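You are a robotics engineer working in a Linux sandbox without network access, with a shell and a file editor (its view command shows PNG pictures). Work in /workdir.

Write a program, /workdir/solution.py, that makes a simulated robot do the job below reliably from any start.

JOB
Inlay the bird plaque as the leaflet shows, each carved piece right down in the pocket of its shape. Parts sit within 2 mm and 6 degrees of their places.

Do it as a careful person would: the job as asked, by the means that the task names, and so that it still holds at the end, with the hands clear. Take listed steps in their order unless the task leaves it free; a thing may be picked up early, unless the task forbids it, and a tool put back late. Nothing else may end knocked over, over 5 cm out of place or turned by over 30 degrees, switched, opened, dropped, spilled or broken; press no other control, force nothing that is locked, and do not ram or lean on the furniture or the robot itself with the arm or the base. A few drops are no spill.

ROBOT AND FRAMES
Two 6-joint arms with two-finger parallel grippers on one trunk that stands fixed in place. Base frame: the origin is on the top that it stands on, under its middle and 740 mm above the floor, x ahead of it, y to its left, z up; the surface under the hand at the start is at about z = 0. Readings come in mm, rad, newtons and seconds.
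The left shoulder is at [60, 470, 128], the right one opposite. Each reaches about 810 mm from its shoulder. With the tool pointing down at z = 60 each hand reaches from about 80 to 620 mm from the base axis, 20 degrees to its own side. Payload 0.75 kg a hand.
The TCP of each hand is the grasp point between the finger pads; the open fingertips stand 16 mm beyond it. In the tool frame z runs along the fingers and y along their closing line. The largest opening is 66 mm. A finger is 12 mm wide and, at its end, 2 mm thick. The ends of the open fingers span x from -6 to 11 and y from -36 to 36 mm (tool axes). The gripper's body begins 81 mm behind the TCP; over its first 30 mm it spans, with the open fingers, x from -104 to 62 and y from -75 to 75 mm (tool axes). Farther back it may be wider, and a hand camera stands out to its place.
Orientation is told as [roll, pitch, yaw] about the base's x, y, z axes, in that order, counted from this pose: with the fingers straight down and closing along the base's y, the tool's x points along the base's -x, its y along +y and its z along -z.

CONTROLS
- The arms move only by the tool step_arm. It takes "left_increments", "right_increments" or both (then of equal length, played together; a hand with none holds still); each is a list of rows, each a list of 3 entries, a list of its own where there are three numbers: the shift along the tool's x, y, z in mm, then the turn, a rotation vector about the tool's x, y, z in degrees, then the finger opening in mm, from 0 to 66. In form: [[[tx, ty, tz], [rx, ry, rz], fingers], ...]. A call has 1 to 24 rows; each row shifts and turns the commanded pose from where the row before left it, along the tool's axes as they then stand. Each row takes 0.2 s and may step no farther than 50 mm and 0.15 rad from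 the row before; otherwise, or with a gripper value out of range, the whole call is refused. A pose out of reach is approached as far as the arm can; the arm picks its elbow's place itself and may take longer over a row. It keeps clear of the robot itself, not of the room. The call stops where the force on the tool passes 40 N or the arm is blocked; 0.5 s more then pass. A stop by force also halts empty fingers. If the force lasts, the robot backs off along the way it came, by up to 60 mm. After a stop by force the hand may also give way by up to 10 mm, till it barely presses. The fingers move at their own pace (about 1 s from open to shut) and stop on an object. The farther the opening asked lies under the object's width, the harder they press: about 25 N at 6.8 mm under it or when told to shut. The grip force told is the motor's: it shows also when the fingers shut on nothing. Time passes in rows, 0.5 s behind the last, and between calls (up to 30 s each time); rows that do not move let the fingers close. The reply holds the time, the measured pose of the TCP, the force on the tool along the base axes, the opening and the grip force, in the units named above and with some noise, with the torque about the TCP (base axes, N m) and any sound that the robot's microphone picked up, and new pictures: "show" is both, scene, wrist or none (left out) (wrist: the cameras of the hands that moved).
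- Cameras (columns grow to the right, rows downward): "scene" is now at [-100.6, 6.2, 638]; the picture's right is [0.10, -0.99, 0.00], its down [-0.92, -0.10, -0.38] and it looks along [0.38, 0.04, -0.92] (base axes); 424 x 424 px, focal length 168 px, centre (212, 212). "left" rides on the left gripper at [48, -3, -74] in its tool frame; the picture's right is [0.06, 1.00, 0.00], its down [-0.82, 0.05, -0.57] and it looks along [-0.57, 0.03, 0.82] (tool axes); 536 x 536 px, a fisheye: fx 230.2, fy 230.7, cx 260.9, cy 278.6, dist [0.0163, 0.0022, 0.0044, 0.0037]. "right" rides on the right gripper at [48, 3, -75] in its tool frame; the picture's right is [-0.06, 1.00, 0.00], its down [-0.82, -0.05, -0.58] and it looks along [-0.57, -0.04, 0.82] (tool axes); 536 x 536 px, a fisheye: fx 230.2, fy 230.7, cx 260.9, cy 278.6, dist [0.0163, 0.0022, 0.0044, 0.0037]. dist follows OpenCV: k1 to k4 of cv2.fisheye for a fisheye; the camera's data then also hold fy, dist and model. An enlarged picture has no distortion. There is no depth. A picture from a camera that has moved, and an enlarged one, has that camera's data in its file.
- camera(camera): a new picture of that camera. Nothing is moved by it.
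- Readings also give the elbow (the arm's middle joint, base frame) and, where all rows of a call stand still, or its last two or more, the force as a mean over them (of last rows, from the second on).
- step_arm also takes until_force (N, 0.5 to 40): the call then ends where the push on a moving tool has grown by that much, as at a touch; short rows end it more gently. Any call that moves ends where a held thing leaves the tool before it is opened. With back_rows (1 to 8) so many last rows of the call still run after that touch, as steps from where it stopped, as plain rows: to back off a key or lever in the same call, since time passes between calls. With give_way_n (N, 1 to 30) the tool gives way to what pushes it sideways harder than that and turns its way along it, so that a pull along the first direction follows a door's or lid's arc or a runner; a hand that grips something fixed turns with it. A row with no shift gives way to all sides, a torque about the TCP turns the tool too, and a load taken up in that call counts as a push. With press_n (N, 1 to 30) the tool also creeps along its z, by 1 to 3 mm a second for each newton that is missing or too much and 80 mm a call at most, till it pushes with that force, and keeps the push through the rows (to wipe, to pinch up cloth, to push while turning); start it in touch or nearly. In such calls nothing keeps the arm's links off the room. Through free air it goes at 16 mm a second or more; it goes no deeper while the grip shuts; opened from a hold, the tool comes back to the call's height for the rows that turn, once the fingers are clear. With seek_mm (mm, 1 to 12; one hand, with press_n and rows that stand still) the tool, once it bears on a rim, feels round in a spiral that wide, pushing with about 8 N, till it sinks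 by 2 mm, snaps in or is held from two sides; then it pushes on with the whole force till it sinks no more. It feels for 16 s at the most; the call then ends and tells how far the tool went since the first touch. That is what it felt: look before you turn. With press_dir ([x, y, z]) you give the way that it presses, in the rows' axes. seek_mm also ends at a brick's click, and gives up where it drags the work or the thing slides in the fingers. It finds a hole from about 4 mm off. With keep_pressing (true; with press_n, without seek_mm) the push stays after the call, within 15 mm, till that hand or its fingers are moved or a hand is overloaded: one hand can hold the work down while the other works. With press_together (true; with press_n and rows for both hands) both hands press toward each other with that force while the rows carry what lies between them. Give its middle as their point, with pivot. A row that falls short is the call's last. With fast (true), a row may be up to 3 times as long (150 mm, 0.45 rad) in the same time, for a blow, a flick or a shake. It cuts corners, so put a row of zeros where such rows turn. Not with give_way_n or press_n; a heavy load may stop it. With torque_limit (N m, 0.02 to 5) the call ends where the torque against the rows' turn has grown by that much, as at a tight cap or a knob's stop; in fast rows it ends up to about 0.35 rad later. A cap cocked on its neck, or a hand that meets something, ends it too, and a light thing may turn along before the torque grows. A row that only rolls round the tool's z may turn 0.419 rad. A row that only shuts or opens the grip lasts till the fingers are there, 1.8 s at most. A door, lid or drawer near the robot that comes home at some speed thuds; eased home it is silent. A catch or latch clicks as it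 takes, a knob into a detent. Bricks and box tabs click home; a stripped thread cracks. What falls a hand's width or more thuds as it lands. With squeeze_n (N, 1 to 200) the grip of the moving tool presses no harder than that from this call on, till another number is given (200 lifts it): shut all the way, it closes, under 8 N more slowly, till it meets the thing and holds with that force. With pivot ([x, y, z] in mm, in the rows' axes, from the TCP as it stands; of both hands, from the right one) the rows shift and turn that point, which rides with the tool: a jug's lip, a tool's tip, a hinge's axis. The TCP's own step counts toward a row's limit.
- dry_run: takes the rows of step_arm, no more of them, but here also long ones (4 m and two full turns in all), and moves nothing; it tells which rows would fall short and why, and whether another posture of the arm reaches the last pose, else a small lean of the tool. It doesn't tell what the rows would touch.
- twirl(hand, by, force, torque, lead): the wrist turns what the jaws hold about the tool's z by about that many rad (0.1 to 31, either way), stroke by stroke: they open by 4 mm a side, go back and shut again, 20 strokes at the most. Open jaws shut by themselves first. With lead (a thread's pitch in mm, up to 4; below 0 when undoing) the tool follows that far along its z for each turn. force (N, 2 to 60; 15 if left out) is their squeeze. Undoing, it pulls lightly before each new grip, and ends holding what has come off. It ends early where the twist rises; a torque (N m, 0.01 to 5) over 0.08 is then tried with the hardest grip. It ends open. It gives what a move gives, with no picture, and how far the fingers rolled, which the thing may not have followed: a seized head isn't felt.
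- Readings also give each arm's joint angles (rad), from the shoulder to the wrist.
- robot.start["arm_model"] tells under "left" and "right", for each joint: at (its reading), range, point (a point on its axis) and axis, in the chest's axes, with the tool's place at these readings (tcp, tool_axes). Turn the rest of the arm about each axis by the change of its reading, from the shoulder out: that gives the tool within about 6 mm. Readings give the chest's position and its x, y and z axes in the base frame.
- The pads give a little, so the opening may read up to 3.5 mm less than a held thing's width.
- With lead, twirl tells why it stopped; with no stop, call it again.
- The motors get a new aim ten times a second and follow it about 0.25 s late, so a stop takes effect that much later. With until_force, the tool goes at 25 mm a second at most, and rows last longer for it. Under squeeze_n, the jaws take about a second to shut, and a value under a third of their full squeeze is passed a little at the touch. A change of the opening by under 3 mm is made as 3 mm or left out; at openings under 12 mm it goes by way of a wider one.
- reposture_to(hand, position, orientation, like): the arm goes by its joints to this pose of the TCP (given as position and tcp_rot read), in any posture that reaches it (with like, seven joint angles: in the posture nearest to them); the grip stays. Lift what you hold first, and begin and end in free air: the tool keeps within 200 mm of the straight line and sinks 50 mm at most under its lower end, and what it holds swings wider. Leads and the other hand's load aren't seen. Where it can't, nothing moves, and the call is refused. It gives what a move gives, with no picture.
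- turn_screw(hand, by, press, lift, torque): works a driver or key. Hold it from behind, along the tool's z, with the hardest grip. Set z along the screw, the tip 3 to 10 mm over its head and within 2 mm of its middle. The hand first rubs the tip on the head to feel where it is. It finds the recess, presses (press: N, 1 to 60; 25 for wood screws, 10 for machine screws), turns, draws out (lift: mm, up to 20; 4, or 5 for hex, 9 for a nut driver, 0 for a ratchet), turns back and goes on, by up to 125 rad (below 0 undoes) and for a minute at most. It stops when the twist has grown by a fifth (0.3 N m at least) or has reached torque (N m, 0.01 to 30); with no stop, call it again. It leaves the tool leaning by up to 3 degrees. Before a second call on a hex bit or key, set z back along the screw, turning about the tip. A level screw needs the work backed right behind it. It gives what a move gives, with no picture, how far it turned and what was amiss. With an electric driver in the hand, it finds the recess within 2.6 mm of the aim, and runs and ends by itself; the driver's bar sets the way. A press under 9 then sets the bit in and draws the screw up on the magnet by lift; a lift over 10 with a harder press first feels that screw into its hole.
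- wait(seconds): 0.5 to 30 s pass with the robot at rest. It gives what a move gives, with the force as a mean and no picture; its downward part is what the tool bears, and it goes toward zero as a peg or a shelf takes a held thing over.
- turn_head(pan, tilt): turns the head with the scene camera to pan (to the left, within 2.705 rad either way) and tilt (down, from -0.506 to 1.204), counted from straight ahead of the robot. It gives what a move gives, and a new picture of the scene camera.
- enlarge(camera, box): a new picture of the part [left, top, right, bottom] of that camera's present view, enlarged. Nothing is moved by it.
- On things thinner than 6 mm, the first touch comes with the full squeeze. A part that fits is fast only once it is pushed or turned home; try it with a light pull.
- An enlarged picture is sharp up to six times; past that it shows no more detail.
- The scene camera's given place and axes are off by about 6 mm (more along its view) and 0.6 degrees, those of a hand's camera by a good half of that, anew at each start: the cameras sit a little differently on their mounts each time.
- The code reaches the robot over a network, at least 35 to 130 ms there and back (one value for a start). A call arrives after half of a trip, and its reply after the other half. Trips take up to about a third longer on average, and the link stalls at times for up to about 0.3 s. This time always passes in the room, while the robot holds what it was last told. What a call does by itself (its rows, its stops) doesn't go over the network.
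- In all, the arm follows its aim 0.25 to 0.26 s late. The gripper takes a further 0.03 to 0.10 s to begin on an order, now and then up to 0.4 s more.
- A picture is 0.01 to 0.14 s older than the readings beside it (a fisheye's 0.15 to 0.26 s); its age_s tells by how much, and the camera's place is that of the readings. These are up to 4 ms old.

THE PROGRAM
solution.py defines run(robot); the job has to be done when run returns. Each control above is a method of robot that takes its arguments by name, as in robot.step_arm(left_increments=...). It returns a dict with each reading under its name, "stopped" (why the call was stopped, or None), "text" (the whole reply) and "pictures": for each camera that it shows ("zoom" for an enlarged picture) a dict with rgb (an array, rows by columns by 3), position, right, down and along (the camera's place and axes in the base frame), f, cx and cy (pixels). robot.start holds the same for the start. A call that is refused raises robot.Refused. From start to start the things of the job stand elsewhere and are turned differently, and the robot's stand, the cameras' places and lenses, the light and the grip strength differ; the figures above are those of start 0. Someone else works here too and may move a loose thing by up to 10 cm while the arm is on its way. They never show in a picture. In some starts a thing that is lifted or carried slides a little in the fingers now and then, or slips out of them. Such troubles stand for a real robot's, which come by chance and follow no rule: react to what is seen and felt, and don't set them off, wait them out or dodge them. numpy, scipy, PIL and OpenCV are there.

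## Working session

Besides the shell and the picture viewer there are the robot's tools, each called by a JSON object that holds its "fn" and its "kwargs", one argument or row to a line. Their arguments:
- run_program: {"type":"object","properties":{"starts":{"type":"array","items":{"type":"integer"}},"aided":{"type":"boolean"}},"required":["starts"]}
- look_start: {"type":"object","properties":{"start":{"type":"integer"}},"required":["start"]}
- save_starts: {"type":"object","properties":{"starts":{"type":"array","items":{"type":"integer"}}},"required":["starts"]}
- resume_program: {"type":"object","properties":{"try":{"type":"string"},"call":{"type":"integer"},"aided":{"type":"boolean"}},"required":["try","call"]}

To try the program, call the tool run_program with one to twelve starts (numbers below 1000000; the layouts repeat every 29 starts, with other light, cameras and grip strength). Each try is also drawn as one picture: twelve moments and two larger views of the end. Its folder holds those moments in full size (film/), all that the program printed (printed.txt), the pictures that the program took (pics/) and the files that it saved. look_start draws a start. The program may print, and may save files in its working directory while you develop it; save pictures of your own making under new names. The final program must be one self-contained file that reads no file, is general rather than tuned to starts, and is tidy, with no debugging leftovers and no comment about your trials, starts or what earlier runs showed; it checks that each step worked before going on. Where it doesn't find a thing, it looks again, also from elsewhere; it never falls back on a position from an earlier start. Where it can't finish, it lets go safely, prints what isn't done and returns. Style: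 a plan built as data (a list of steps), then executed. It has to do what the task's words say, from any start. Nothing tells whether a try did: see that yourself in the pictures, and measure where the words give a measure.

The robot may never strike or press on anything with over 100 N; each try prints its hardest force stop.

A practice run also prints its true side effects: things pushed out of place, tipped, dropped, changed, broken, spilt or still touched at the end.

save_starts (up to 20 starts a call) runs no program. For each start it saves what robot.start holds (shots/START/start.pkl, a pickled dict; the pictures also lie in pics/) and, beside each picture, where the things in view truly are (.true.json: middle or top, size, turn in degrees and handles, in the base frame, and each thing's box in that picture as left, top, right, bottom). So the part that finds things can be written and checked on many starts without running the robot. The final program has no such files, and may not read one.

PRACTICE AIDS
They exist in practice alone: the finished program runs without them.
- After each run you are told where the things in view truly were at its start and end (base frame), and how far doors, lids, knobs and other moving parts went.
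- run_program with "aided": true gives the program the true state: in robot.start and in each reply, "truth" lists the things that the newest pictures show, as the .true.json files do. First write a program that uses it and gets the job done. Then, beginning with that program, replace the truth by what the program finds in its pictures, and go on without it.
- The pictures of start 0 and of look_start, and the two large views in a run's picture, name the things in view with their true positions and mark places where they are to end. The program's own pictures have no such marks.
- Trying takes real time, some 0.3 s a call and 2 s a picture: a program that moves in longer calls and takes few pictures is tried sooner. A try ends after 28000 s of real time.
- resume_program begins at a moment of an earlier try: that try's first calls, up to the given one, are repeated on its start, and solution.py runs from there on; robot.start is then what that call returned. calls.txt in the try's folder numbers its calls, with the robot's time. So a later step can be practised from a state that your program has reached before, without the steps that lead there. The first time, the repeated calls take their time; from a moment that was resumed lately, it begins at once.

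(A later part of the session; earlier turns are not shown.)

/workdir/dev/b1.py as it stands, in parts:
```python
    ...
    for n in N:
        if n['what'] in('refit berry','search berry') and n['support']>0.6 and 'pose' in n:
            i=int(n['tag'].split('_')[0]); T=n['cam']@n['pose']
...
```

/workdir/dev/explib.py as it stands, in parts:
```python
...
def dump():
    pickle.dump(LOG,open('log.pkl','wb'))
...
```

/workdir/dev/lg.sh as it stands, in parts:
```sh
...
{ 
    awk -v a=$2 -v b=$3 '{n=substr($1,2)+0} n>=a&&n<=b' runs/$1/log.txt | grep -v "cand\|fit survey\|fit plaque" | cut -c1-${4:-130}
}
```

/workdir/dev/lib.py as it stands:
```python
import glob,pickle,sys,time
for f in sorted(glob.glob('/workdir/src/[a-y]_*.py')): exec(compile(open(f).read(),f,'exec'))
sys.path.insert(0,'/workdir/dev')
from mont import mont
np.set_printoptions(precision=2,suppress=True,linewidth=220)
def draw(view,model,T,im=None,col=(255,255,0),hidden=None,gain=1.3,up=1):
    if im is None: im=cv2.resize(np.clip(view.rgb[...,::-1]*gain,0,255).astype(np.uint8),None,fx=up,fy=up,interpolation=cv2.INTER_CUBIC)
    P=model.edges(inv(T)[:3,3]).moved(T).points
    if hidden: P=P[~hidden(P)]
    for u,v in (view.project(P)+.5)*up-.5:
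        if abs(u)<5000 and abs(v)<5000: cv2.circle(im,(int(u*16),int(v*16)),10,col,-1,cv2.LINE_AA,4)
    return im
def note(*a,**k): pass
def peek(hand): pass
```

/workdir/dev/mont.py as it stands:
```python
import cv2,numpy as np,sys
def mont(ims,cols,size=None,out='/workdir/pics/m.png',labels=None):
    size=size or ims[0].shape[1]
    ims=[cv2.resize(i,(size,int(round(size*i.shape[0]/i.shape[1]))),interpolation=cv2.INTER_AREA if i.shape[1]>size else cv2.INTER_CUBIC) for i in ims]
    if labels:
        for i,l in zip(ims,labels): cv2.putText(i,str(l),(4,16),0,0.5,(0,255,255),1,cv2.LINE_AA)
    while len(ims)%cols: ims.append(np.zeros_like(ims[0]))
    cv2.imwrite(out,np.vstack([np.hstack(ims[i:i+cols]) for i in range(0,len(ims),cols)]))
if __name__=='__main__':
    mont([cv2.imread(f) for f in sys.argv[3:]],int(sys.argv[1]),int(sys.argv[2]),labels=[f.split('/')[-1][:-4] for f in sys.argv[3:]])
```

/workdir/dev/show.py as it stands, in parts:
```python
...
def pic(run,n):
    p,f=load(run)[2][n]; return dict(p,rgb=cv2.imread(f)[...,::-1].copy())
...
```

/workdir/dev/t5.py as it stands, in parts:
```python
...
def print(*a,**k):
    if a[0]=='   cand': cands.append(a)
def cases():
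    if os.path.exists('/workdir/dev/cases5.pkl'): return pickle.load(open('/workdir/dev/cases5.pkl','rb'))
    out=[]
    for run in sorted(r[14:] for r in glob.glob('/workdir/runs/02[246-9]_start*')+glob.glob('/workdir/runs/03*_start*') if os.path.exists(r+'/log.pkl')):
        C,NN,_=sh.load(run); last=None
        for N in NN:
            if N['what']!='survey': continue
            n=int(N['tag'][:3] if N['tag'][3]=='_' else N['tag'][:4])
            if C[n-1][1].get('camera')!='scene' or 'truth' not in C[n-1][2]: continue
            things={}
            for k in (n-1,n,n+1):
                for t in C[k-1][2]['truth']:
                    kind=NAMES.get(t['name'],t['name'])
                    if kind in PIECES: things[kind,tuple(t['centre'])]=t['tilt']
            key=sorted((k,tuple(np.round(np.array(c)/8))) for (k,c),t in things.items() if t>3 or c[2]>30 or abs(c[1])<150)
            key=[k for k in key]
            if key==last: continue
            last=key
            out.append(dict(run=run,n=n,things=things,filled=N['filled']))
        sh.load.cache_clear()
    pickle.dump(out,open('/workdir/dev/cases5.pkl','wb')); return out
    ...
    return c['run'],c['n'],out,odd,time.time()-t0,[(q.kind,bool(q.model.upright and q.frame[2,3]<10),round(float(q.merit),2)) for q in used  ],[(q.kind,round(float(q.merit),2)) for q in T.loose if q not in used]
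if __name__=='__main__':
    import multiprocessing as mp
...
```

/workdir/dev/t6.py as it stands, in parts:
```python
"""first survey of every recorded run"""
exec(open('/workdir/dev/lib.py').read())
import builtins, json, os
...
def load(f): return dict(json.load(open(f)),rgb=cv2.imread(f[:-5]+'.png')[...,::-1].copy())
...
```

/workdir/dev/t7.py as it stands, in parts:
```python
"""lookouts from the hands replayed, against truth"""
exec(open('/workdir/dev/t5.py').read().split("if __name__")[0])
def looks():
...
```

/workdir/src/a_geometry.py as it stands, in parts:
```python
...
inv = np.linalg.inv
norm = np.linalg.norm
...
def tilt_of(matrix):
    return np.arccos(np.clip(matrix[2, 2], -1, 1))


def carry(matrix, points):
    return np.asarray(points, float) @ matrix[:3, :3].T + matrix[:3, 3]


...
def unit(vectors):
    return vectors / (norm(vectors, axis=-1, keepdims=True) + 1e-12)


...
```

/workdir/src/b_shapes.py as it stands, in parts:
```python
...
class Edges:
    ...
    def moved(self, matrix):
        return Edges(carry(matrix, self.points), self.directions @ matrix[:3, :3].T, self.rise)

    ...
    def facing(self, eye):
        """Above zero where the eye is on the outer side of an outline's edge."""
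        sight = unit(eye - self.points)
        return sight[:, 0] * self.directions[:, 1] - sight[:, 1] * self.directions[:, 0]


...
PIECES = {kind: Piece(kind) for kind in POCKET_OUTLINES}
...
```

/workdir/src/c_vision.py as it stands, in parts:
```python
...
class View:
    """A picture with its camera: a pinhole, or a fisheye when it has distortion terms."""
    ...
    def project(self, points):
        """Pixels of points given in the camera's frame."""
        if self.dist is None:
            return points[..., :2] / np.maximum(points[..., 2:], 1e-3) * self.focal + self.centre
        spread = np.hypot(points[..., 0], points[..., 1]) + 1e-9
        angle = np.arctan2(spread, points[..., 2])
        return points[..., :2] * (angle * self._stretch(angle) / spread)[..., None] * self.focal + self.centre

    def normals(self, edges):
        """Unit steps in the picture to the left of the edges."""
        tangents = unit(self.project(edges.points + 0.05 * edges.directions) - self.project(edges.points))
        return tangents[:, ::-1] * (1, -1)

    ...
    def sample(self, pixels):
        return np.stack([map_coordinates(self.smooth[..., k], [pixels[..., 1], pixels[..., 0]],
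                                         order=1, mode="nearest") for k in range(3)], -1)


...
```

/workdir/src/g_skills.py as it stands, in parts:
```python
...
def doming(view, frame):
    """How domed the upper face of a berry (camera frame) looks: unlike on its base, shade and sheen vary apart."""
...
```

{"fn": "run_program", "kwargs": {
  "starts": [1,4,7,10,13,16],
  "aided": true
}}

```text
start 1: the program ran to its end; ended at 1889 s after 1388 calls; force stops 0; side effects: none; picture: runs/028_start1/film.png
truly, at the start (base frame, mm): walnut plaque middle [359.0, 4.0, 12.0], turned -80.0 degrees; bird body middle [401.0, 350.0, 16.0], turned -102.0 degrees; bird wing middle [411.0, 246.0, 15.0], turned -65.0 degrees; bird tail middle [325.0, 234.0, 16.0], turned -125.0 degrees; branch middle [281.0, 351.0, 15.0], turned -80.0 degrees; long leaf middle [401.0, -187.0, 15.0], turned -90.0 degrees; long leaf middle [400.0, -263.0, 15.0], turned -105.0 degrees; long leaf middle [400.0, -340.0, 15.0], turned -150.0 degrees; short leaf middle [296.0, -188.0, 15.0], turned -120.0 degrees; short leaf middle [296.0, -263.0, 15.0], turned -80.0 degrees; short leaf middle [296.0, -338.0, 15.0], turned -25.0 degrees; berry middle [84.0, 250.0, 9.0], turned -85.0 degrees; berry middle [260.0, 215.0, 15.0], turned -90.0 degrees; leaf tray middle [355.0, -265.0, 8.0], turned -90.0 degrees; bird tray middle [355.0, 305.0, 8.0], turned -90.0 degrees; leaflet middle [600.0, 20.0, 133.0], turned -90.0 degrees
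truly, at the end (base frame, mm): walnut plaque middle [350.0, 7.0, 12.0], turned -80.0 degrees; bird body middle [363.0, 17.0, 28.0], turned -80.0 degrees; bird wing middle [357.0, 8.0, 41.0], turned -80.0 degrees; bird tail middle [308.0, -26.0, 28.0], turned -80.0 degrees; branch middle [305.0, 34.0, 27.0], turned -88.0 degrees; long leaf middle [356.0, 77.0, 27.0], turned -64.0 degrees; long leaf middle [422.0, -43.0, 27.0], turned -115.0 degrees; long leaf middle [320.0, -70.0, 27.0], turned 140.0 degrees; short leaf middle [265.0, 60.0, 27.0], turned 46.0 degrees; short leaf middle [370.0, -59.0, 27.0], turned -160.0 degrees; short leaf middle [410.0, 85.0, 27.0], turned -45.0 degrees; berry middle [430.0, 1.0, 27.0], turned -180.0 degrees; berry middle [271.0, 5.0, 27.0], turned -136.0 degrees; bird tray middle [378.0, 303.0, 8.0], turned -91.0 degrees; leaf tray middle [355.0, -265.0, 8.0], turned -90.0 degrees; duster middle [321.0, -521.0, 19.0], its own corners [[269.0, -541.0, 7.0], [227.0, -470.0, 1.0], [317.0, -547.0, 44.0], [369.0, -599.0, 1.0]], 21% lying open
#1066 The right hand fell short: stopped in row 4 (right hand): the held thing left the tool; the commanded pose is now the measured one.
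#1388 Done: every piece is inlaid.

start 4: the program ran to its end; ended at 1897 s after 1468 calls; force stops 0; side effects: none; picture: runs/028_start4/film.png
truly, at the start (base frame, mm): walnut plaque middle [361.0, -4.0, 12.0], turned -94.0 degrees; bird body middle [401.0, 350.0, 16.0], turned -102.0 degrees; bird wing middle [411.0, 246.0, 15.0], turned -65.0 degrees; bird tail middle [325.0, 234.0, 16.0], turned -125.0 degrees; branch middle [281.0, 351.0, 15.0], turned -80.0 degrees; long leaf middle [396.0, -194.0, 15.0], turned -92.0 degrees; long leaf middle [393.0, -270.0, 15.0], turned -107.0 degrees; long leaf middle [390.0, -346.0, 15.0], turned -152.0 degrees; short leaf middle [291.0, -191.0, 15.0], turned -122.0 degrees; short leaf middle [289.0, -266.0, 15.0], turned -82.0 degrees; short leaf middle [286.0, -341.0, 15.0], turned -27.0 degrees; berry middle [138.0, 303.0, 9.0], turned -37.0 degrees; berry middle [260.0, 215.0, 15.0], turned -90.0 degrees; leaf tray middle [348.0, -270.0, 8.0], turned -92.0 degrees; bird tray middle [355.0, 305.0, 8.0], turned -90.0 degrees; leaflet middle [615.0, 48.0, 133.0], turned -89.0 degrees
truly, at the end (base frame, mm): walnut plaque middle [362.0, -4.0, 12.0], turned -94.0 degrees; bird body middle [376.0, 2.0, 28.0], turned -94.0 degrees; bird wing middle [367.0, -6.0, 41.0], turned -94.0 degrees; bird tail middle [313.0, -24.0, 28.0], turned -94.0 degrees; branch middle [324.0, 34.0, 27.0], turned -102.0 degrees; long leaf middle [385.0, 62.0, 27.0], turned -80.0 degrees; long leaf middle [314.0, -71.0, 27.0], turned 126.0 degrees; long leaf middle [419.0, -72.0, 27.0], turned -129.0 degrees; short leaf middle [439.0, 56.0, 27.0], turned -60.0 degrees; short leaf middle [293.0, 68.0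, 27.0], turned 31.0 degrees; short leaf middle [364.0, -74.0, 27.0], turned -174.0 degrees; berry middle [438.0, -30.0, 27.0], turned 119.0 degrees; berry middle [285.0, 13.0, 27.0], turned 63.0 degrees; bird tray middle [376.0, 300.0, 8.0], turned -91.0 degrees; leaf tray middle [348.0, -270.0, 8.0], turned -92.0 degrees; duster middle [321.0, -521.0, 19.0], its own corners [[269.0, -541.0, 7.0], [227.0, -470.0, 1.0], [317.0, -547.0, 44.0], [369.0, -599.0, 1.0]], 21% lying open
#1468 Done: every piece is inlaid.

start 7: the program ran to its end; ended at 2948 s after 2334 calls; force stops 0; side effects: none; picture: runs/028_start7/film.png
truly, at the start (base frame, mm): walnut plaque middle [364.0, 37.0, 12.0], turned -91.0 degrees; bird body middle [397.0, 355.0, 16.0], turned -101.0 degrees; bird wing middle [409.0, 251.0, 15.0], turned -64.0 degrees; bird tail middle [323.0, 238.0, 16.0], turned -124.0 degrees; branch middle [278.0, 354.0, 15.0], turned -79.0 degrees; long leaf middle [401.0, -187.0, 15.0], turned -90.0 degrees; long leaf middle [400.0, -263.0, 15.0], turned -105.0 degrees; long leaf middle [400.0, -340.0, 15.0], turned -150.0 degrees; short leaf middle [296.0, -188.0, 15.0], turned -120.0 degrees; short leaf middle [296.0, -263.0, 15.0], turned -80.0 degrees; short leaf middle [296.0, -338.0, 15.0], turned -25.0 degrees; berry middle [221.0, 325.0, 15.0], turned -103.0 degrees; berry middle [258.0, 218.0, 15.0], turned -89.0 degrees; leaf tray middle [355.0, -265.0, 8.0], turned -90.0 degrees; bird tray middle [352.0, 310.0, 8.0], turned -89.0 degrees; leaflet middle [615.0, 59.0, 133.0], turned -88.0 degrees
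truly, at the end (base frame, mm): walnut plaque middle [356.0, 47.0, 12.0], turned -88.0 degrees; bird body middle [370.0, 56.0, 28.0], turned -88.0 degrees; bird wing middle [362.0, 47.0, 41.0], turned -87.0 degrees; bird tail middle [310.0, 21.0, 28.0], turned -88.0 degrees; branch middle [315.0, 81.0, 27.0], turned -95.0 degrees; long leaf middle [372.0, 115.0, 27.0], turned -72.0 degrees; long leaf middle [420.0, -13.0, 27.0], turned -123.0 degrees; long leaf middle [316.0, -25.0, 27.0], turned 132.0 degrees; short leaf middle [280.0, 111.0, 27.0], turned 37.0 degrees; short leaf middle [157.0, 0.0, 9.0], turned 58.0 degrees; short leaf middle [366.0, -21.0, 27.0], turned -167.0 degrees; berry middle [278.0, 56.0, 27.0], turned 153.0 degrees; berry middle [435.0, 30.0, 27.0], turned 148.0 degrees; bird tray middle [348.0, 310.0, 8.0], turned -89.0 degrees; leaf tray middle [355.0, -265.0, 8.0], turned -90.0 degrees; duster middle [321.0, -521.0, 19.0], its own corners [[269.0, -541.0, 7.0], [227.0, -470.0, 1.0], [317.0, -547.0, 44.0], [369.0, -599.0, 1.0]], 21% lying open
#70 The left hand fell short: stopped in row 5 (left hand): the held thing left the tool; the commanded pose is now the measured one.
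#779 The left hand fell short: stopped in row 6 (left hand): the held thing left the tool; the commanded pose is now the measured one.
#1511 The left hand fell short: stopped in row 6 (left hand): the held thing left the tool; the commanded pose is now the measured one.
#2334 Not done: upper short leaf

start 10: the program ran to its end; ended at 1120 s after 914 calls; force stops 0; side effects: none; picture: runs/028_start10/film.png
truly, at the start (base frame, mm): walnut plaque middle [295.0, 16.0, 12.0], turned 23.0 degrees; bird body middle [401.0, 350.0, 16.0], turned -102.0 degrees; bird wing middle [411.0, 246.0, 15.0], turned -65.0 degrees; bird tail middle [325.0, 234.0, 16.0], turned -125.0 degrees; branch middle [281.0, 351.0, 15.0], turned -80.0 degrees; long leaf middle [401.0, -187.0, 15.0], turned -90.0 degrees; long leaf middle [400.0, -263.0, 15.0], turned -105.0 degrees; long leaf middle [400.0, -340.0, 15.0], turned -150.0 degrees; short leaf middle [296.0, -188.0, 15.0], turned -120.0 degrees; short leaf middle [296.0, -263.0, 15.0], turned -80.0 degrees; short leaf middle [296.0, -338.0, 15.0], turned -25.0 degrees; berry middle [237.0, 352.0, 15.0], turned 146.0 degrees; berry middle [260.0, 215.0, 15.0], turned -90.0 degrees; leaf tray middle [355.0, -265.0, 8.0], turned -90.0 degrees; bird tray middle [355.0, 305.0, 8.0], turned -90.0 degrees; leaflet middle [607.0, 29.0, 133.0], turned -91.0 degrees
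truly, at the end (base frame, mm): 
#914 Not done: lower berry

start 13: the program ran to its end; ended at 933 s after 744 calls; force stops 0; side effects: none; picture: runs/028_start13/film.png
truly, at the start (base frame, mm): walnut plaque middle [353.0, 20.0, 12.0], turned -169.0 degrees; bird body middle [401.0, 350.0, 16.0], turned -102.0 degrees; bird wing middle [411.0, 246.0, 15.0], turned -65.0 degrees; bird tail middle [325.0, 234.0, 16.0], turned -125.0 degrees; branch middle [281.0, 351.0, 15.0], turned -80.0 degrees; long leaf middle [401.0, -187.0, 15.0], turned -90.0 degrees; long leaf middle [400.0, -263.0, 15.0], turned -105.0 degrees; long leaf middle [400.0, -340.0, 15.0], turned -150.0 degrees; short leaf middle [296.0, -188.0, 15.0], turned -120.0 degrees; short leaf middle [296.0, -263.0, 15.0], turned -80.0 degrees; short leaf middle [296.0, -338.0, 15.0], turned -25.0 degrees; berry middle [257.0, 289.0, 15.0], turned -105.0 degrees; berry middle [260.0, 215.0, 15.0], turned -90.0 degrees; leaf tray middle [355.0, -265.0, 8.0], turned -90.0 degrees; bird tray middle [355.0, 305.0, 8.0], turned -90.0 degrees; leaflet middle [607.0, 13.0, 133.0], turned -92.0 degrees
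truly, at the end (base frame, mm): walnut plaque middle [346.0, 20.0, 12.0], turned -172.0 degrees; bird body middle [355.0, 6.0, 28.0], turned -172.0 degrees; bird wing middle [345.0, 14.0, 41.0], turned -171.0 degrees; bird tail middle [315.0, 64.0, 28.0], turned -171.0 degrees; branch middle [375.0, 65.0, 27.0], turned -180.0 degrees; long leaf middle [271.0, 52.0, 27.0], turned 48.0 degrees; long leaf middle [293.0, -51.0, 27.0], turned 153.0 degrees; long leaf middle [415.0, 11.0, 27.0], turned -157.0 degrees; short leaf middle [422.0, -43.0, 27.0], turned -136.0 degrees; short leaf middle [279.0, 2.0, 27.0], turned 109.0 degrees; short leaf middle [401.0, 103.0, 27.0], turned -47.0 degrees; berry middle [346.0, 99.0, 27.0], turned -111.0 degrees; berry middle [337.0, -60.0, 27.0], turned -157.0 degrees; bird tray middle [355.0, 305.0, 8.0], turned -90.0 degrees; leaf tray middle [355.0, -265.0, 8.0], turned -90.0 degrees; duster middle [321.0, -521.0, 19.0], its own corners [[269.0, -541.0, 7.0], [227.0, -470.0, 1.0], [317.0, -547.0, 44.0], [369.0, -599.0, 1.0]], 21% lying open
#744 Done: every piece is inlaid.

start 16: the program ran to its end; ended at 1354 s after 1031 calls; force stops 0; side effects: none; picture: runs/028_start16/film.png
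truly, at the start (base frame, mm): walnut plaque middle [350.0, 14.0, 12.0], turned -84.0 degrees; bird body middle [401.0, 350.0, 16.0], turned -102.0 degrees; bird wing middle [411.0, 245.0, 15.0], turned -65.0 degrees; bird tail middle [325.0, 234.0, 16.0], turned -125.0 degrees; branch middle [282.0, 351.0, 15.0], turned -80.0 degrees; long leaf middle [401.0, -187.0, 15.0], turned -90.0 degrees; long leaf middle [400.0, -264.0, 15.0], turned -105.0 degrees; long leaf middle [400.0, -340.0, 15.0], turned -150.0 degrees; short leaf middle [296.0, -188.0, 15.0], turned -120.0 degrees; short leaf middle [296.0, -263.0, 15.0], turned -80.0 degrees; short leaf middle [296.0, -338.0, 15.0], turned -25.0 degrees; berry middle [157.0, 258.0, 9.0], turned 99.0 degrees; berry middle [260.0, 215.0, 15.0], turned -90.0 degrees; leaf tray middle [355.0, -265.0, 8.0], turned -90.0 degrees; bird tray middle [355.0, 305.0, 8.0], turned -90.0 degrees; leaflet middle [612.0, -15.0, 133.0], turned -89.0 degrees
truly, at the end (base frame, mm): walnut plaque middle [349.0, 13.0, 12.0], turned -85.0 degrees; bird body middle [363.0, 22.0, 28.0], turned -85.0 degrees; bird wing middle [355.0, 13.0, 41.0], turned -85.0 degrees; bird tail middle [304.0, -15.0, 28.0], turned -84.0 degrees; branch middle [306.0, 43.0, 27.0], turned -93.0 degrees; long leaf middle [361.0, 82.0, 27.0], turned -70.0 degrees; long leaf middle [313.0, -61.0, 27.0], turned 136.0 degrees; long leaf middle [417.0, -43.0, 27.0], turned -120.0 degrees; short leaf middle [269.0, 72.0, 27.0], turned 41.0 degrees; short leaf middle [363.0, -56.0, 27.0], turned -165.0 degrees; short leaf middle [415.0, 86.0, 27.0], turned -51.0 degrees; berry middle [270.0, 17.0, 27.0], turned 15.0 degrees; berry middle [428.0, 1.0,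 27.0], turned -114.0 degrees; bird tray middle [356.0, 305.0, 8.0], turned -90.0 degrees; leaf tray middle [355.0, -265.0, 8.0], turned -90.0 degrees; duster middle [321.0, -521.0, 19.0], its own corners [[269.0, -541.0, 7.0], [227.0, -470.0, 1.0], [316.0, -547.0, 44.0], [369.0, -599.0, 1.0]], 21% lying open
#385 The right hand fell short: stopped in row 1 (right hand): the held thing left the tool; the commanded pose is now the measured one.
#1031 Done: every piece is inlaid.
```

```bash
cd /workdir && cat > dev/ev.sh <<'EOF'
#!/bin/bash
# ev.sh RUN from to : the main events
awk -v a=$2 -v b=$3 '{n=substr($1,2)+0} n>=a&&n<=b' runs/$1/log.txt | grep "grip [lr]\|rests\|TRUTH\|tumble\|relay\|Looking\|=====\|DROP \|fell short\|STOP\|RESULT\|^#[0-9]* survey" | sed 's/^\(#[0-9]*\) survey .*array([^)]*)\], /\1 survey /; s/\[[0-9., ]*\] tilt/tilt/' | cut -c1-${4:-150}
EOF
chmod +x dev/ev.sh; grep -n "=====" runs/028_start10/log.txt | sed -n 12,16p; dev/ev.sh 028_start10 740 920 | grep -v "=====" | head -70
```

```text
544:#552 ===== lower short leaf
606:#625 ===== upper berry
689:#725 ===== lower berry
742:#789 ===== True
759:#795 ===== body
#743 survey (array([294.,  15.]), 23) [array([355., 299.]), array([ 353., -263.])] [('berry', 0, [282.0, -58.0, 24.0], 0.36)] Counter()
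#743 survey (array([294.,  15.]), 23) [array([355., 299.]), array([ 353., -263.])] [('berry', 0, [282.0, -58.0, 24.0], 0.36)] Counter()
#743  grip left 1.3 20 width 18 at [282. -58.  24.] berry 0
#745   rests 0 -> 0 tilt 1
#745   TRUTH [(1, 180, [282.0, -57.0, 33.0])] 
#789 RESULT lower berry [-0.44 -1.09 0.65 | -0.8 -0.0 -0.0] 0.88 t 949.9
#795 survey (array([294.,  15.]), 23) [array([355., 299.]), array([ 353., -263.])] [] Counter()
#795 survey (array([294.,  15.]), 23) [array([355., 299.]), array([ 353., -263.])] [] Counter()
#795  grip right -0.7 0 width 25 at [263. -79.  18.] short leaf 0
#801 RESULT lower short leaf [0.37 -0.43 0.06 | 0.8 -1.3 0.1] 0.91 t 967.8
#801  grip right -0.4 0 width 18 at [314. -61.  18.] berry 0
#806 RESULT lower berry [0.15 0.72 3.07 | -0.7 0.7 0.0] 0.91 t 972.8
#806  grip right -0.4 0 width 18 at [314. -61.  18.] berry 0
#808   rests 0 -> 1 tilt 1
#808   TRUTH [] 
#808  grip right 9.4 0 width 18 at [314. -62.  19.] berry 1
#810   rests 1 -> 1 tilt 1
#810   TRUTH [] 
#821   tumble cost 0.9
#821  tumble [ 300. -240.   13.]
#834  grip right 8.1 0 width 17 at [ 315. -240.    6.] berry 2
#837   rests 2 -> 2 tilt 2
#837   TRUTH [(2, 90, [315.0, -238.0, 15.0])] 
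#848   tumble cost 1.1
#848  tumble [ 300. -300.   13.]
#860  grip right 9.4 0 width 18 at [ 315. -300.    6.] berry 1
#862   rests 1 -> 1 tilt 0
#862   TRUTH [(1, 0, [314.0, -300.0, 15.0])] 
#871   tumble cost 0.9
#871  tumble [ 300. -240.   13.]
#885  grip right 8.1 0 width 17 at [ 315. -240.    6.] berry 2
#888   rests 2 -> 2 tilt 0
#888   TRUTH [(1, 90, [316.0, -240.0, 15.0])] 
#901   tumble cost 1.2
#901  tumble [ 300. -300.   13.]
```

View /workdir/runs/028_start10/film.png

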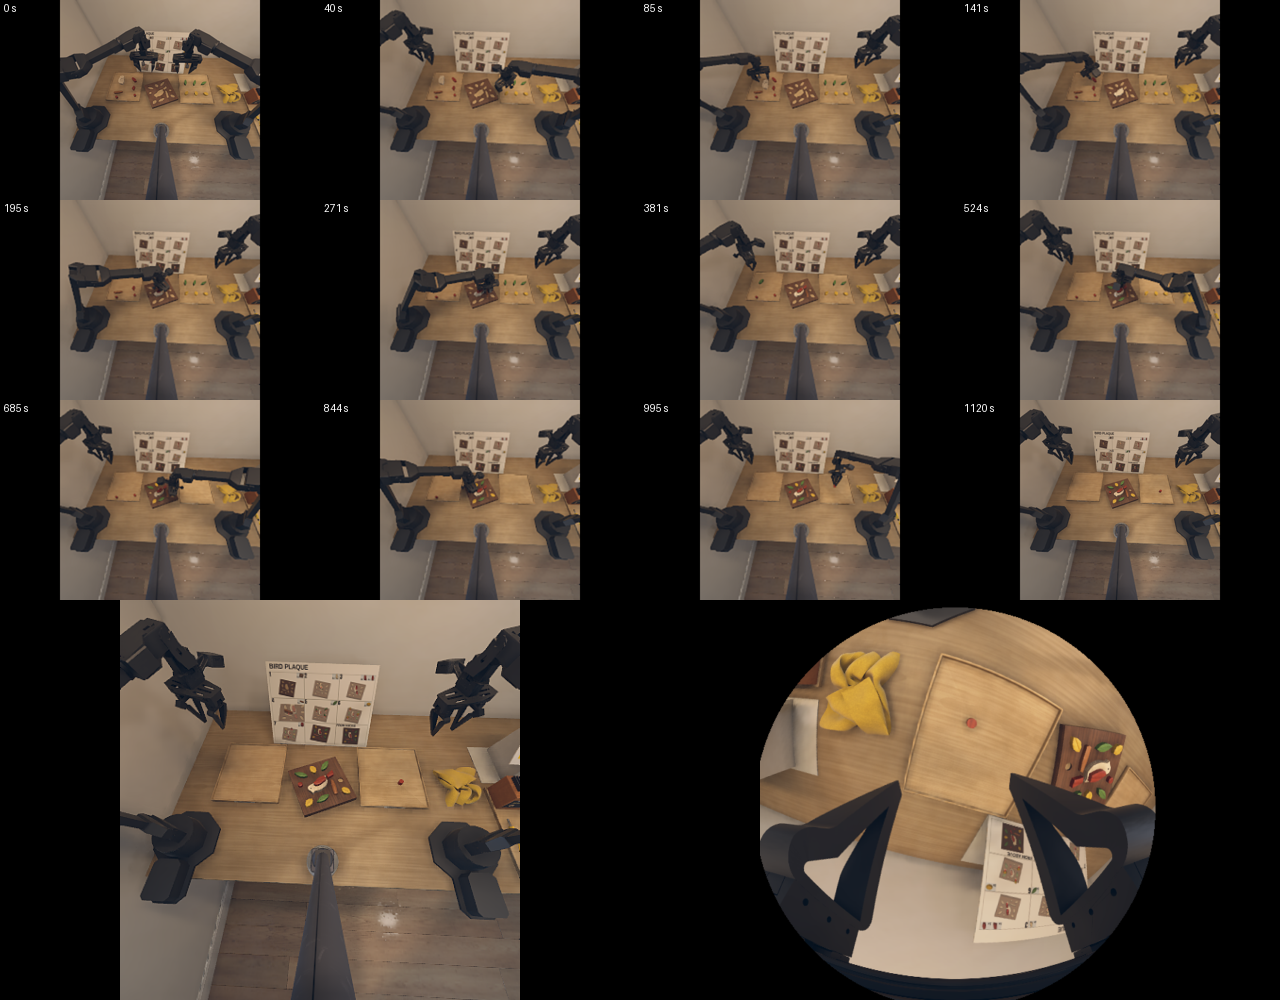

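```bash
cd /workdir && cat > dev/b2.py <<'EOF'
"""all recorded close views of standing berries, with truth"""
exec(open('/workdir/dev/t5.py').read().split("if __name__")[0])
def gather():
    out=[]
    for run in sorted(r[14:] for r in glob.glob('/workdir/runs/0[23]*_start*') if os.path.exists(r+'/log.pkl')):
        C,NN,_=sh.load(run); aided=any('truth' in o for _,_,o in C[:30])
        for N in NN:
            if N['what'] not in ('search berry','refit berry','view berry') or not N.get('hand') or N['support']<.6: continue
            if tilt_of(N['cam']@N['pose'])>.3: continue
            n=int(N['tag'].split('_')[0]); P=(N['cam']@N['pose'])[:3,3]
            T=[x for x in C[n-1][2].get('truth',[]) if x['name']=='berry' and norm(np.array(x['centre'])-P-(0,0,8))<22]
            if not T and aided: 
                for k in range(n-1,max(n-12,0),-1):
                    T=[x for x in C[k-1][2].get('truth',[]) if x['name']=='berry' and norm(np.array(x['centre'][:2])-P[:2])<15]
                    if T: break
            if not T and aided: continue
            tilt=T[0]['tilt'] if T else 0
            if 12<tilt<168: continue
            out.append(dict(run=run,n=n,what=N['what'],up=tilt<90,pic=sh.pic(run,n),pose=N['pose'],cam=N['cam'],hand=N['hand'],held=bool(N['hand']['held']),aided=aided))
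        sh.load.cache_clear()
    pickle.dump(out,open('/workdir/dev/berries2.pkl','wb')); return out
if __name__=='__main__':
    B=gather(); builtins.print(Counter((b['what'],b['held'],b['up']) for b in B))
    for what,held in (('search berry',False),('refit berry',False),('refit berry',True)):
        for up in (True,False):
            a=[doming(View(b['pic']),b['pose']) for b in B if (b['what'],b['held'],b['up'])==(what,held,up)]
            builtins.print(what,held,up,(1000*np.percentile(a,[0,5,25,50,75,95,100])).round(1))
    def crop(b):
        v=View(b['pic']); c=carry(b['pose'],(0,0,10)); r=int(17*v.focal[0]/c[2]); u=v.project(c)
        im=cv2.getRectSubPix(v.rgb[...,::-1].copy(),(2*r,2*r),(float(u[0]),float(u[1]))); return np.clip(cv2.resize(im,(220,220),interpolation=cv2.INTER_CUBIC)*1.5,0,255).astype(np.uint8)
    rng=np.random.default_rng(1); ims=[];labs=[]
    for what,held in (('refit berry',False),('refit berry',True)):
        for up in (True,False):
            S=[b for b in B if (b['what'],b['held'],b['up'])==(what,held,up)]
            for i in rng.choice(len(S),6,replace=len(S)<6): ims.append(crop(S[i])); labs.append('%s %d %s %.0f'%(S[i]['run'][1:].replace('start',''),S[i]['n'],'UP' if up else 'down',1000*doming(View(S[i]['pic']),S[i]['pose'])))
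    mont(ims,6,220,labels=labs)
EOF
python3 dev/b2.py && cp pics/m.png pics/berries2.png
```

```text
Counter({('refit berry', True, True): 282, ('refit berry', False, True): 180, ('search berry', False, True): 121, ('refit berry', True, False): 33, ('refit berry', False, False): 21, ('search berry', False, False): 18})
search berry False True [11.5 15.6 22.8 27.  31.4 39.7 45. ]
search berry False False [ 3.3  3.5  4.2  4.9  8.7 16.2 16.6]
refit berry False True [14.2 18.8 29.2 34.4 41.4 49.5 55.6]
refit berry False False [ 2.5  2.6  4.7  6.6  9.6 17.2 17.8]
refit berry True True [17.4 26.7 36.8 46.5 55.6 69.9 97.9]
refit berry True False [ 4.4  7.1 10.4 14.1 16.9 20.5 31.4]
```

View /workdir/pics/berries2.png

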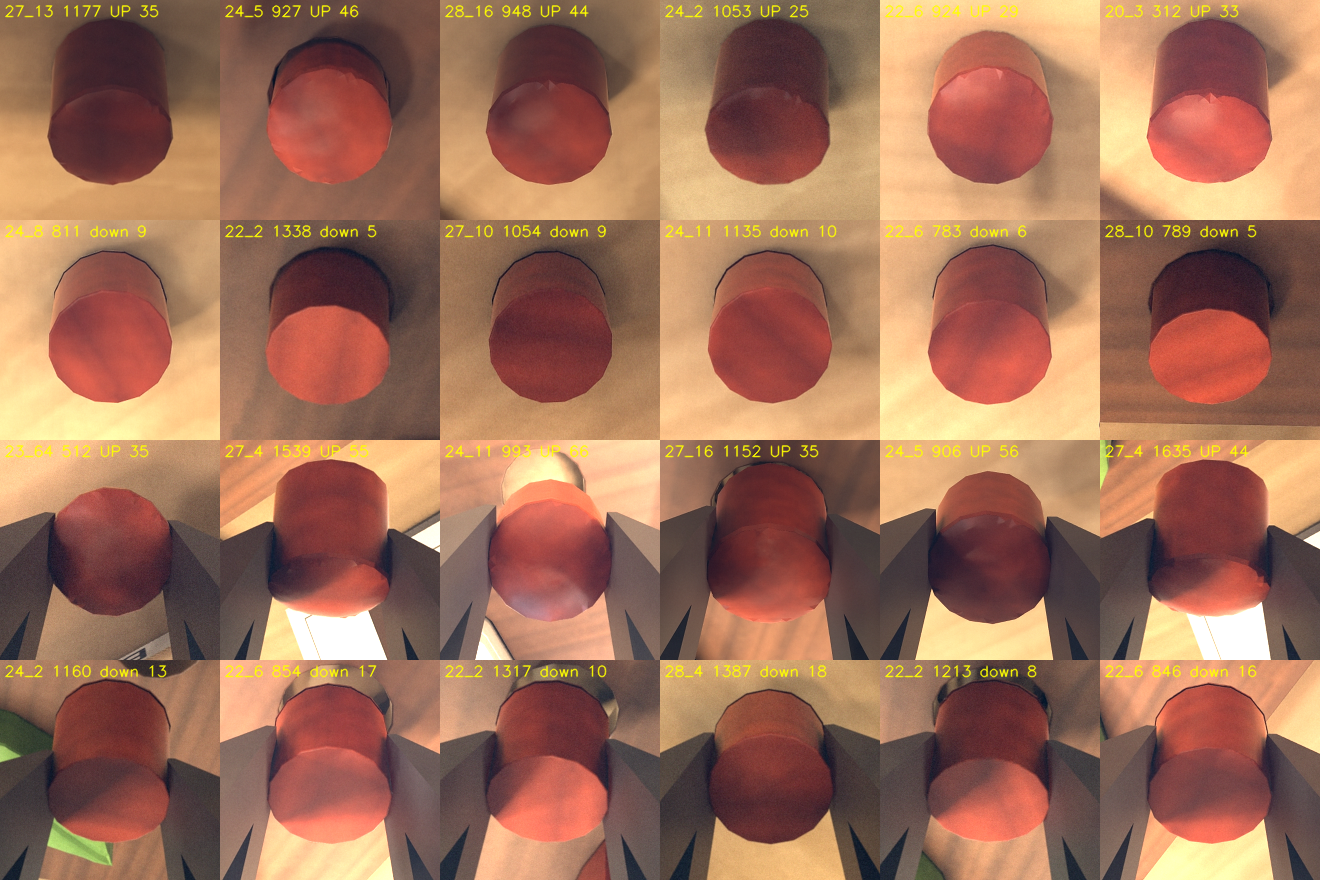

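```bash
cd /workdir && cat > dev/b3.py <<'EOF'
exec(open('/workdir/dev/lib.py').read())
B=pickle.load(open('/workdir/dev/berries2.pkl','rb'))
def lipped(view, frame):
    foot=PIECES["berry"].foot
    foot=foot[foot.facing(inv(frame)[:3,3])>0.1].moved(frame)
    if len(foot)<5: return np.nan
    scale=view.focal[0]/norm(frame[:3,3])
    across=view.project(foot.points)[:,None]+scale*np.arange(-1.5,1.51,0.05)[:,None]*view.normals(foot)[:,None]
    red=np.log(3+view.sample(across)[...,0])
    depth=np.minimum(red[:,:-20],red[:,20:])-red[:,10:-10]
    return np.median(depth.max(1))
for b in B:
    v=View(b['pic']); b['d']=doming(v,b['pose']); b['l']=lipped(v,b['pose']); b['ang']=np.degrees(np.arccos(unit(inv(b['pose'])[:3,3])[2]))
import matplotlib; matplotlib.use('Agg'); import matplotlib.pyplot as plt
fig,ax=plt.subplots(1,3,figsize=(15,5))
for a,(what,held) in zip(ax,(('search berry',False),('refit berry',False),('refit berry',True))):
    for up in (True,False):
        S=[b for b in B if (b['what'],b['held'],b['up'])==(what,held,up)]
        a.scatter([1000*b['d'] for b in S],[np.nan_to_num(b['l'],nan=-.1) for b in S],s=12,c='b' if up else 'r'); a.set_title(f'{what} held={held}')
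fig.savefig('/workdir/pics/berry_cues.png',dpi=80)
print(sorted((round(b['ang']),round(float(b['l']),2),round(1000*b['d'])) for b in B if b['held'] and not b['up']))
print(sorted((round(1000*b['d']),round(b['ang']),round(float(b['l']),2)) for b in B if b['held'] and b['up'])[:25])
EOF
python3 dev/b3.py
```

```text
Traceback (most recent call last):
  File "/workdir/dev/b3.py", line 14, in <module>
    import matplotlib; matplotlib.use('Agg'); import matplotlib.pyplot as plt
    ^^^^^^^^^^^^^^^^^
ModuleNotFoundError: No module named 'matplotlib'
```

```bash
cd /workdir && python3 - <<'EOF'
s=open('dev/b3.py').read()
i=s.index('import matplotlib'); j=s.index('print(sorted((round(b[\'ang\'])')
s=s[:i]+'''for what,held in (('search berry',False),('refit berry',False),('refit berry',True)):
    for up in (True,False):
        a=np.array([b['l'] for b in B if (b['what'],b['held'],b['up'])==(what,held,up)])
        print(what,'held',held,'up',up,len(a),'nan',np.isnan(a).sum(),np.nanpercentile(a,[0,5,25,50,75,95,100]))
'''+s[j:]
open('dev/b3.py','w').write(s)
EOF
python3 dev/b3.py
```

```text
search berry held False up True 121 nan 29 [-0.02  0.    0.01  0.02  0.03  0.08  0.16]
search berry held False up False 18 nan 0 [-0.03 -0.01  0.11  0.14  0.19  0.22  0.22]
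refit berry held False up True 180 nan 27 [-0.02 -0.01  0.02  0.05  0.08  0.25  0.33]
refit berry held False up False 21 nan 0 [-0.01 -0.01  0.02  0.31  0.51  0.68  0.7 ]
refit berry held True up True 282 nan 60 [-0.    0.01  0.02  0.03  0.05  0.18  0.63]
refit berry held True up False 33 nan 1 [0.3  0.32 0.41 0.57 0.62 0.87 1.01]
[(8, nan, 31), (24, 0.32, 8), (24, 0.61, 18), (24, 0.85, 19), (25, 0.34, 9), (25, 0.36, 7), (25, 0.39, 8), (25, 0.6, 15), (25, 0.84, 15), (26, 0.52, 16), (26, 0.61, 18), (26, 0.64, 16), (27, 0.68, 21), (33, 0.39, 17), (33, 0.5, 15), (34, 0.55, 14), (34, 0.58, 12), (34, 0.58, 16), (34, 0.59, 14), (39, 0.31, 17), (39, 0.56, 10), (39, 0.56, 12), (40, 0.42, 14), (40, 0.53, 20), (40, 0.6, 13), (41, 0.3, 8), (41, 0.59, 9), (42, 0.65, 10), (42, 0.76, 17), (43, 0.35, 17), (43, 0.54, 4), (43, 0.9, 11), (44, 1.01, 7)]
[(17, 6, nan), (20, 5, nan), (21, 25, 0.03), (21, 25, 0.03), (22, 14, 0.43), (23, 13, 0.03), (24, 5, nan), (24, 15, 0.03), (24, 15, 0.04), (24, 42, 0.02), (25, 14, 0.01), (26, 7, nan), (26, 8, nan), (27, 3, nan), (27, 15, 0.03), (27, 24, 0.04), (27, 42, 0.0), (28, 5, nan), (28, 5, nan), (28, 6, nan), (28, 6, nan), (28, 6, nan), (28, 14, 0.04), (28, 14, 0.05), (28, 15, 0.02)]
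```

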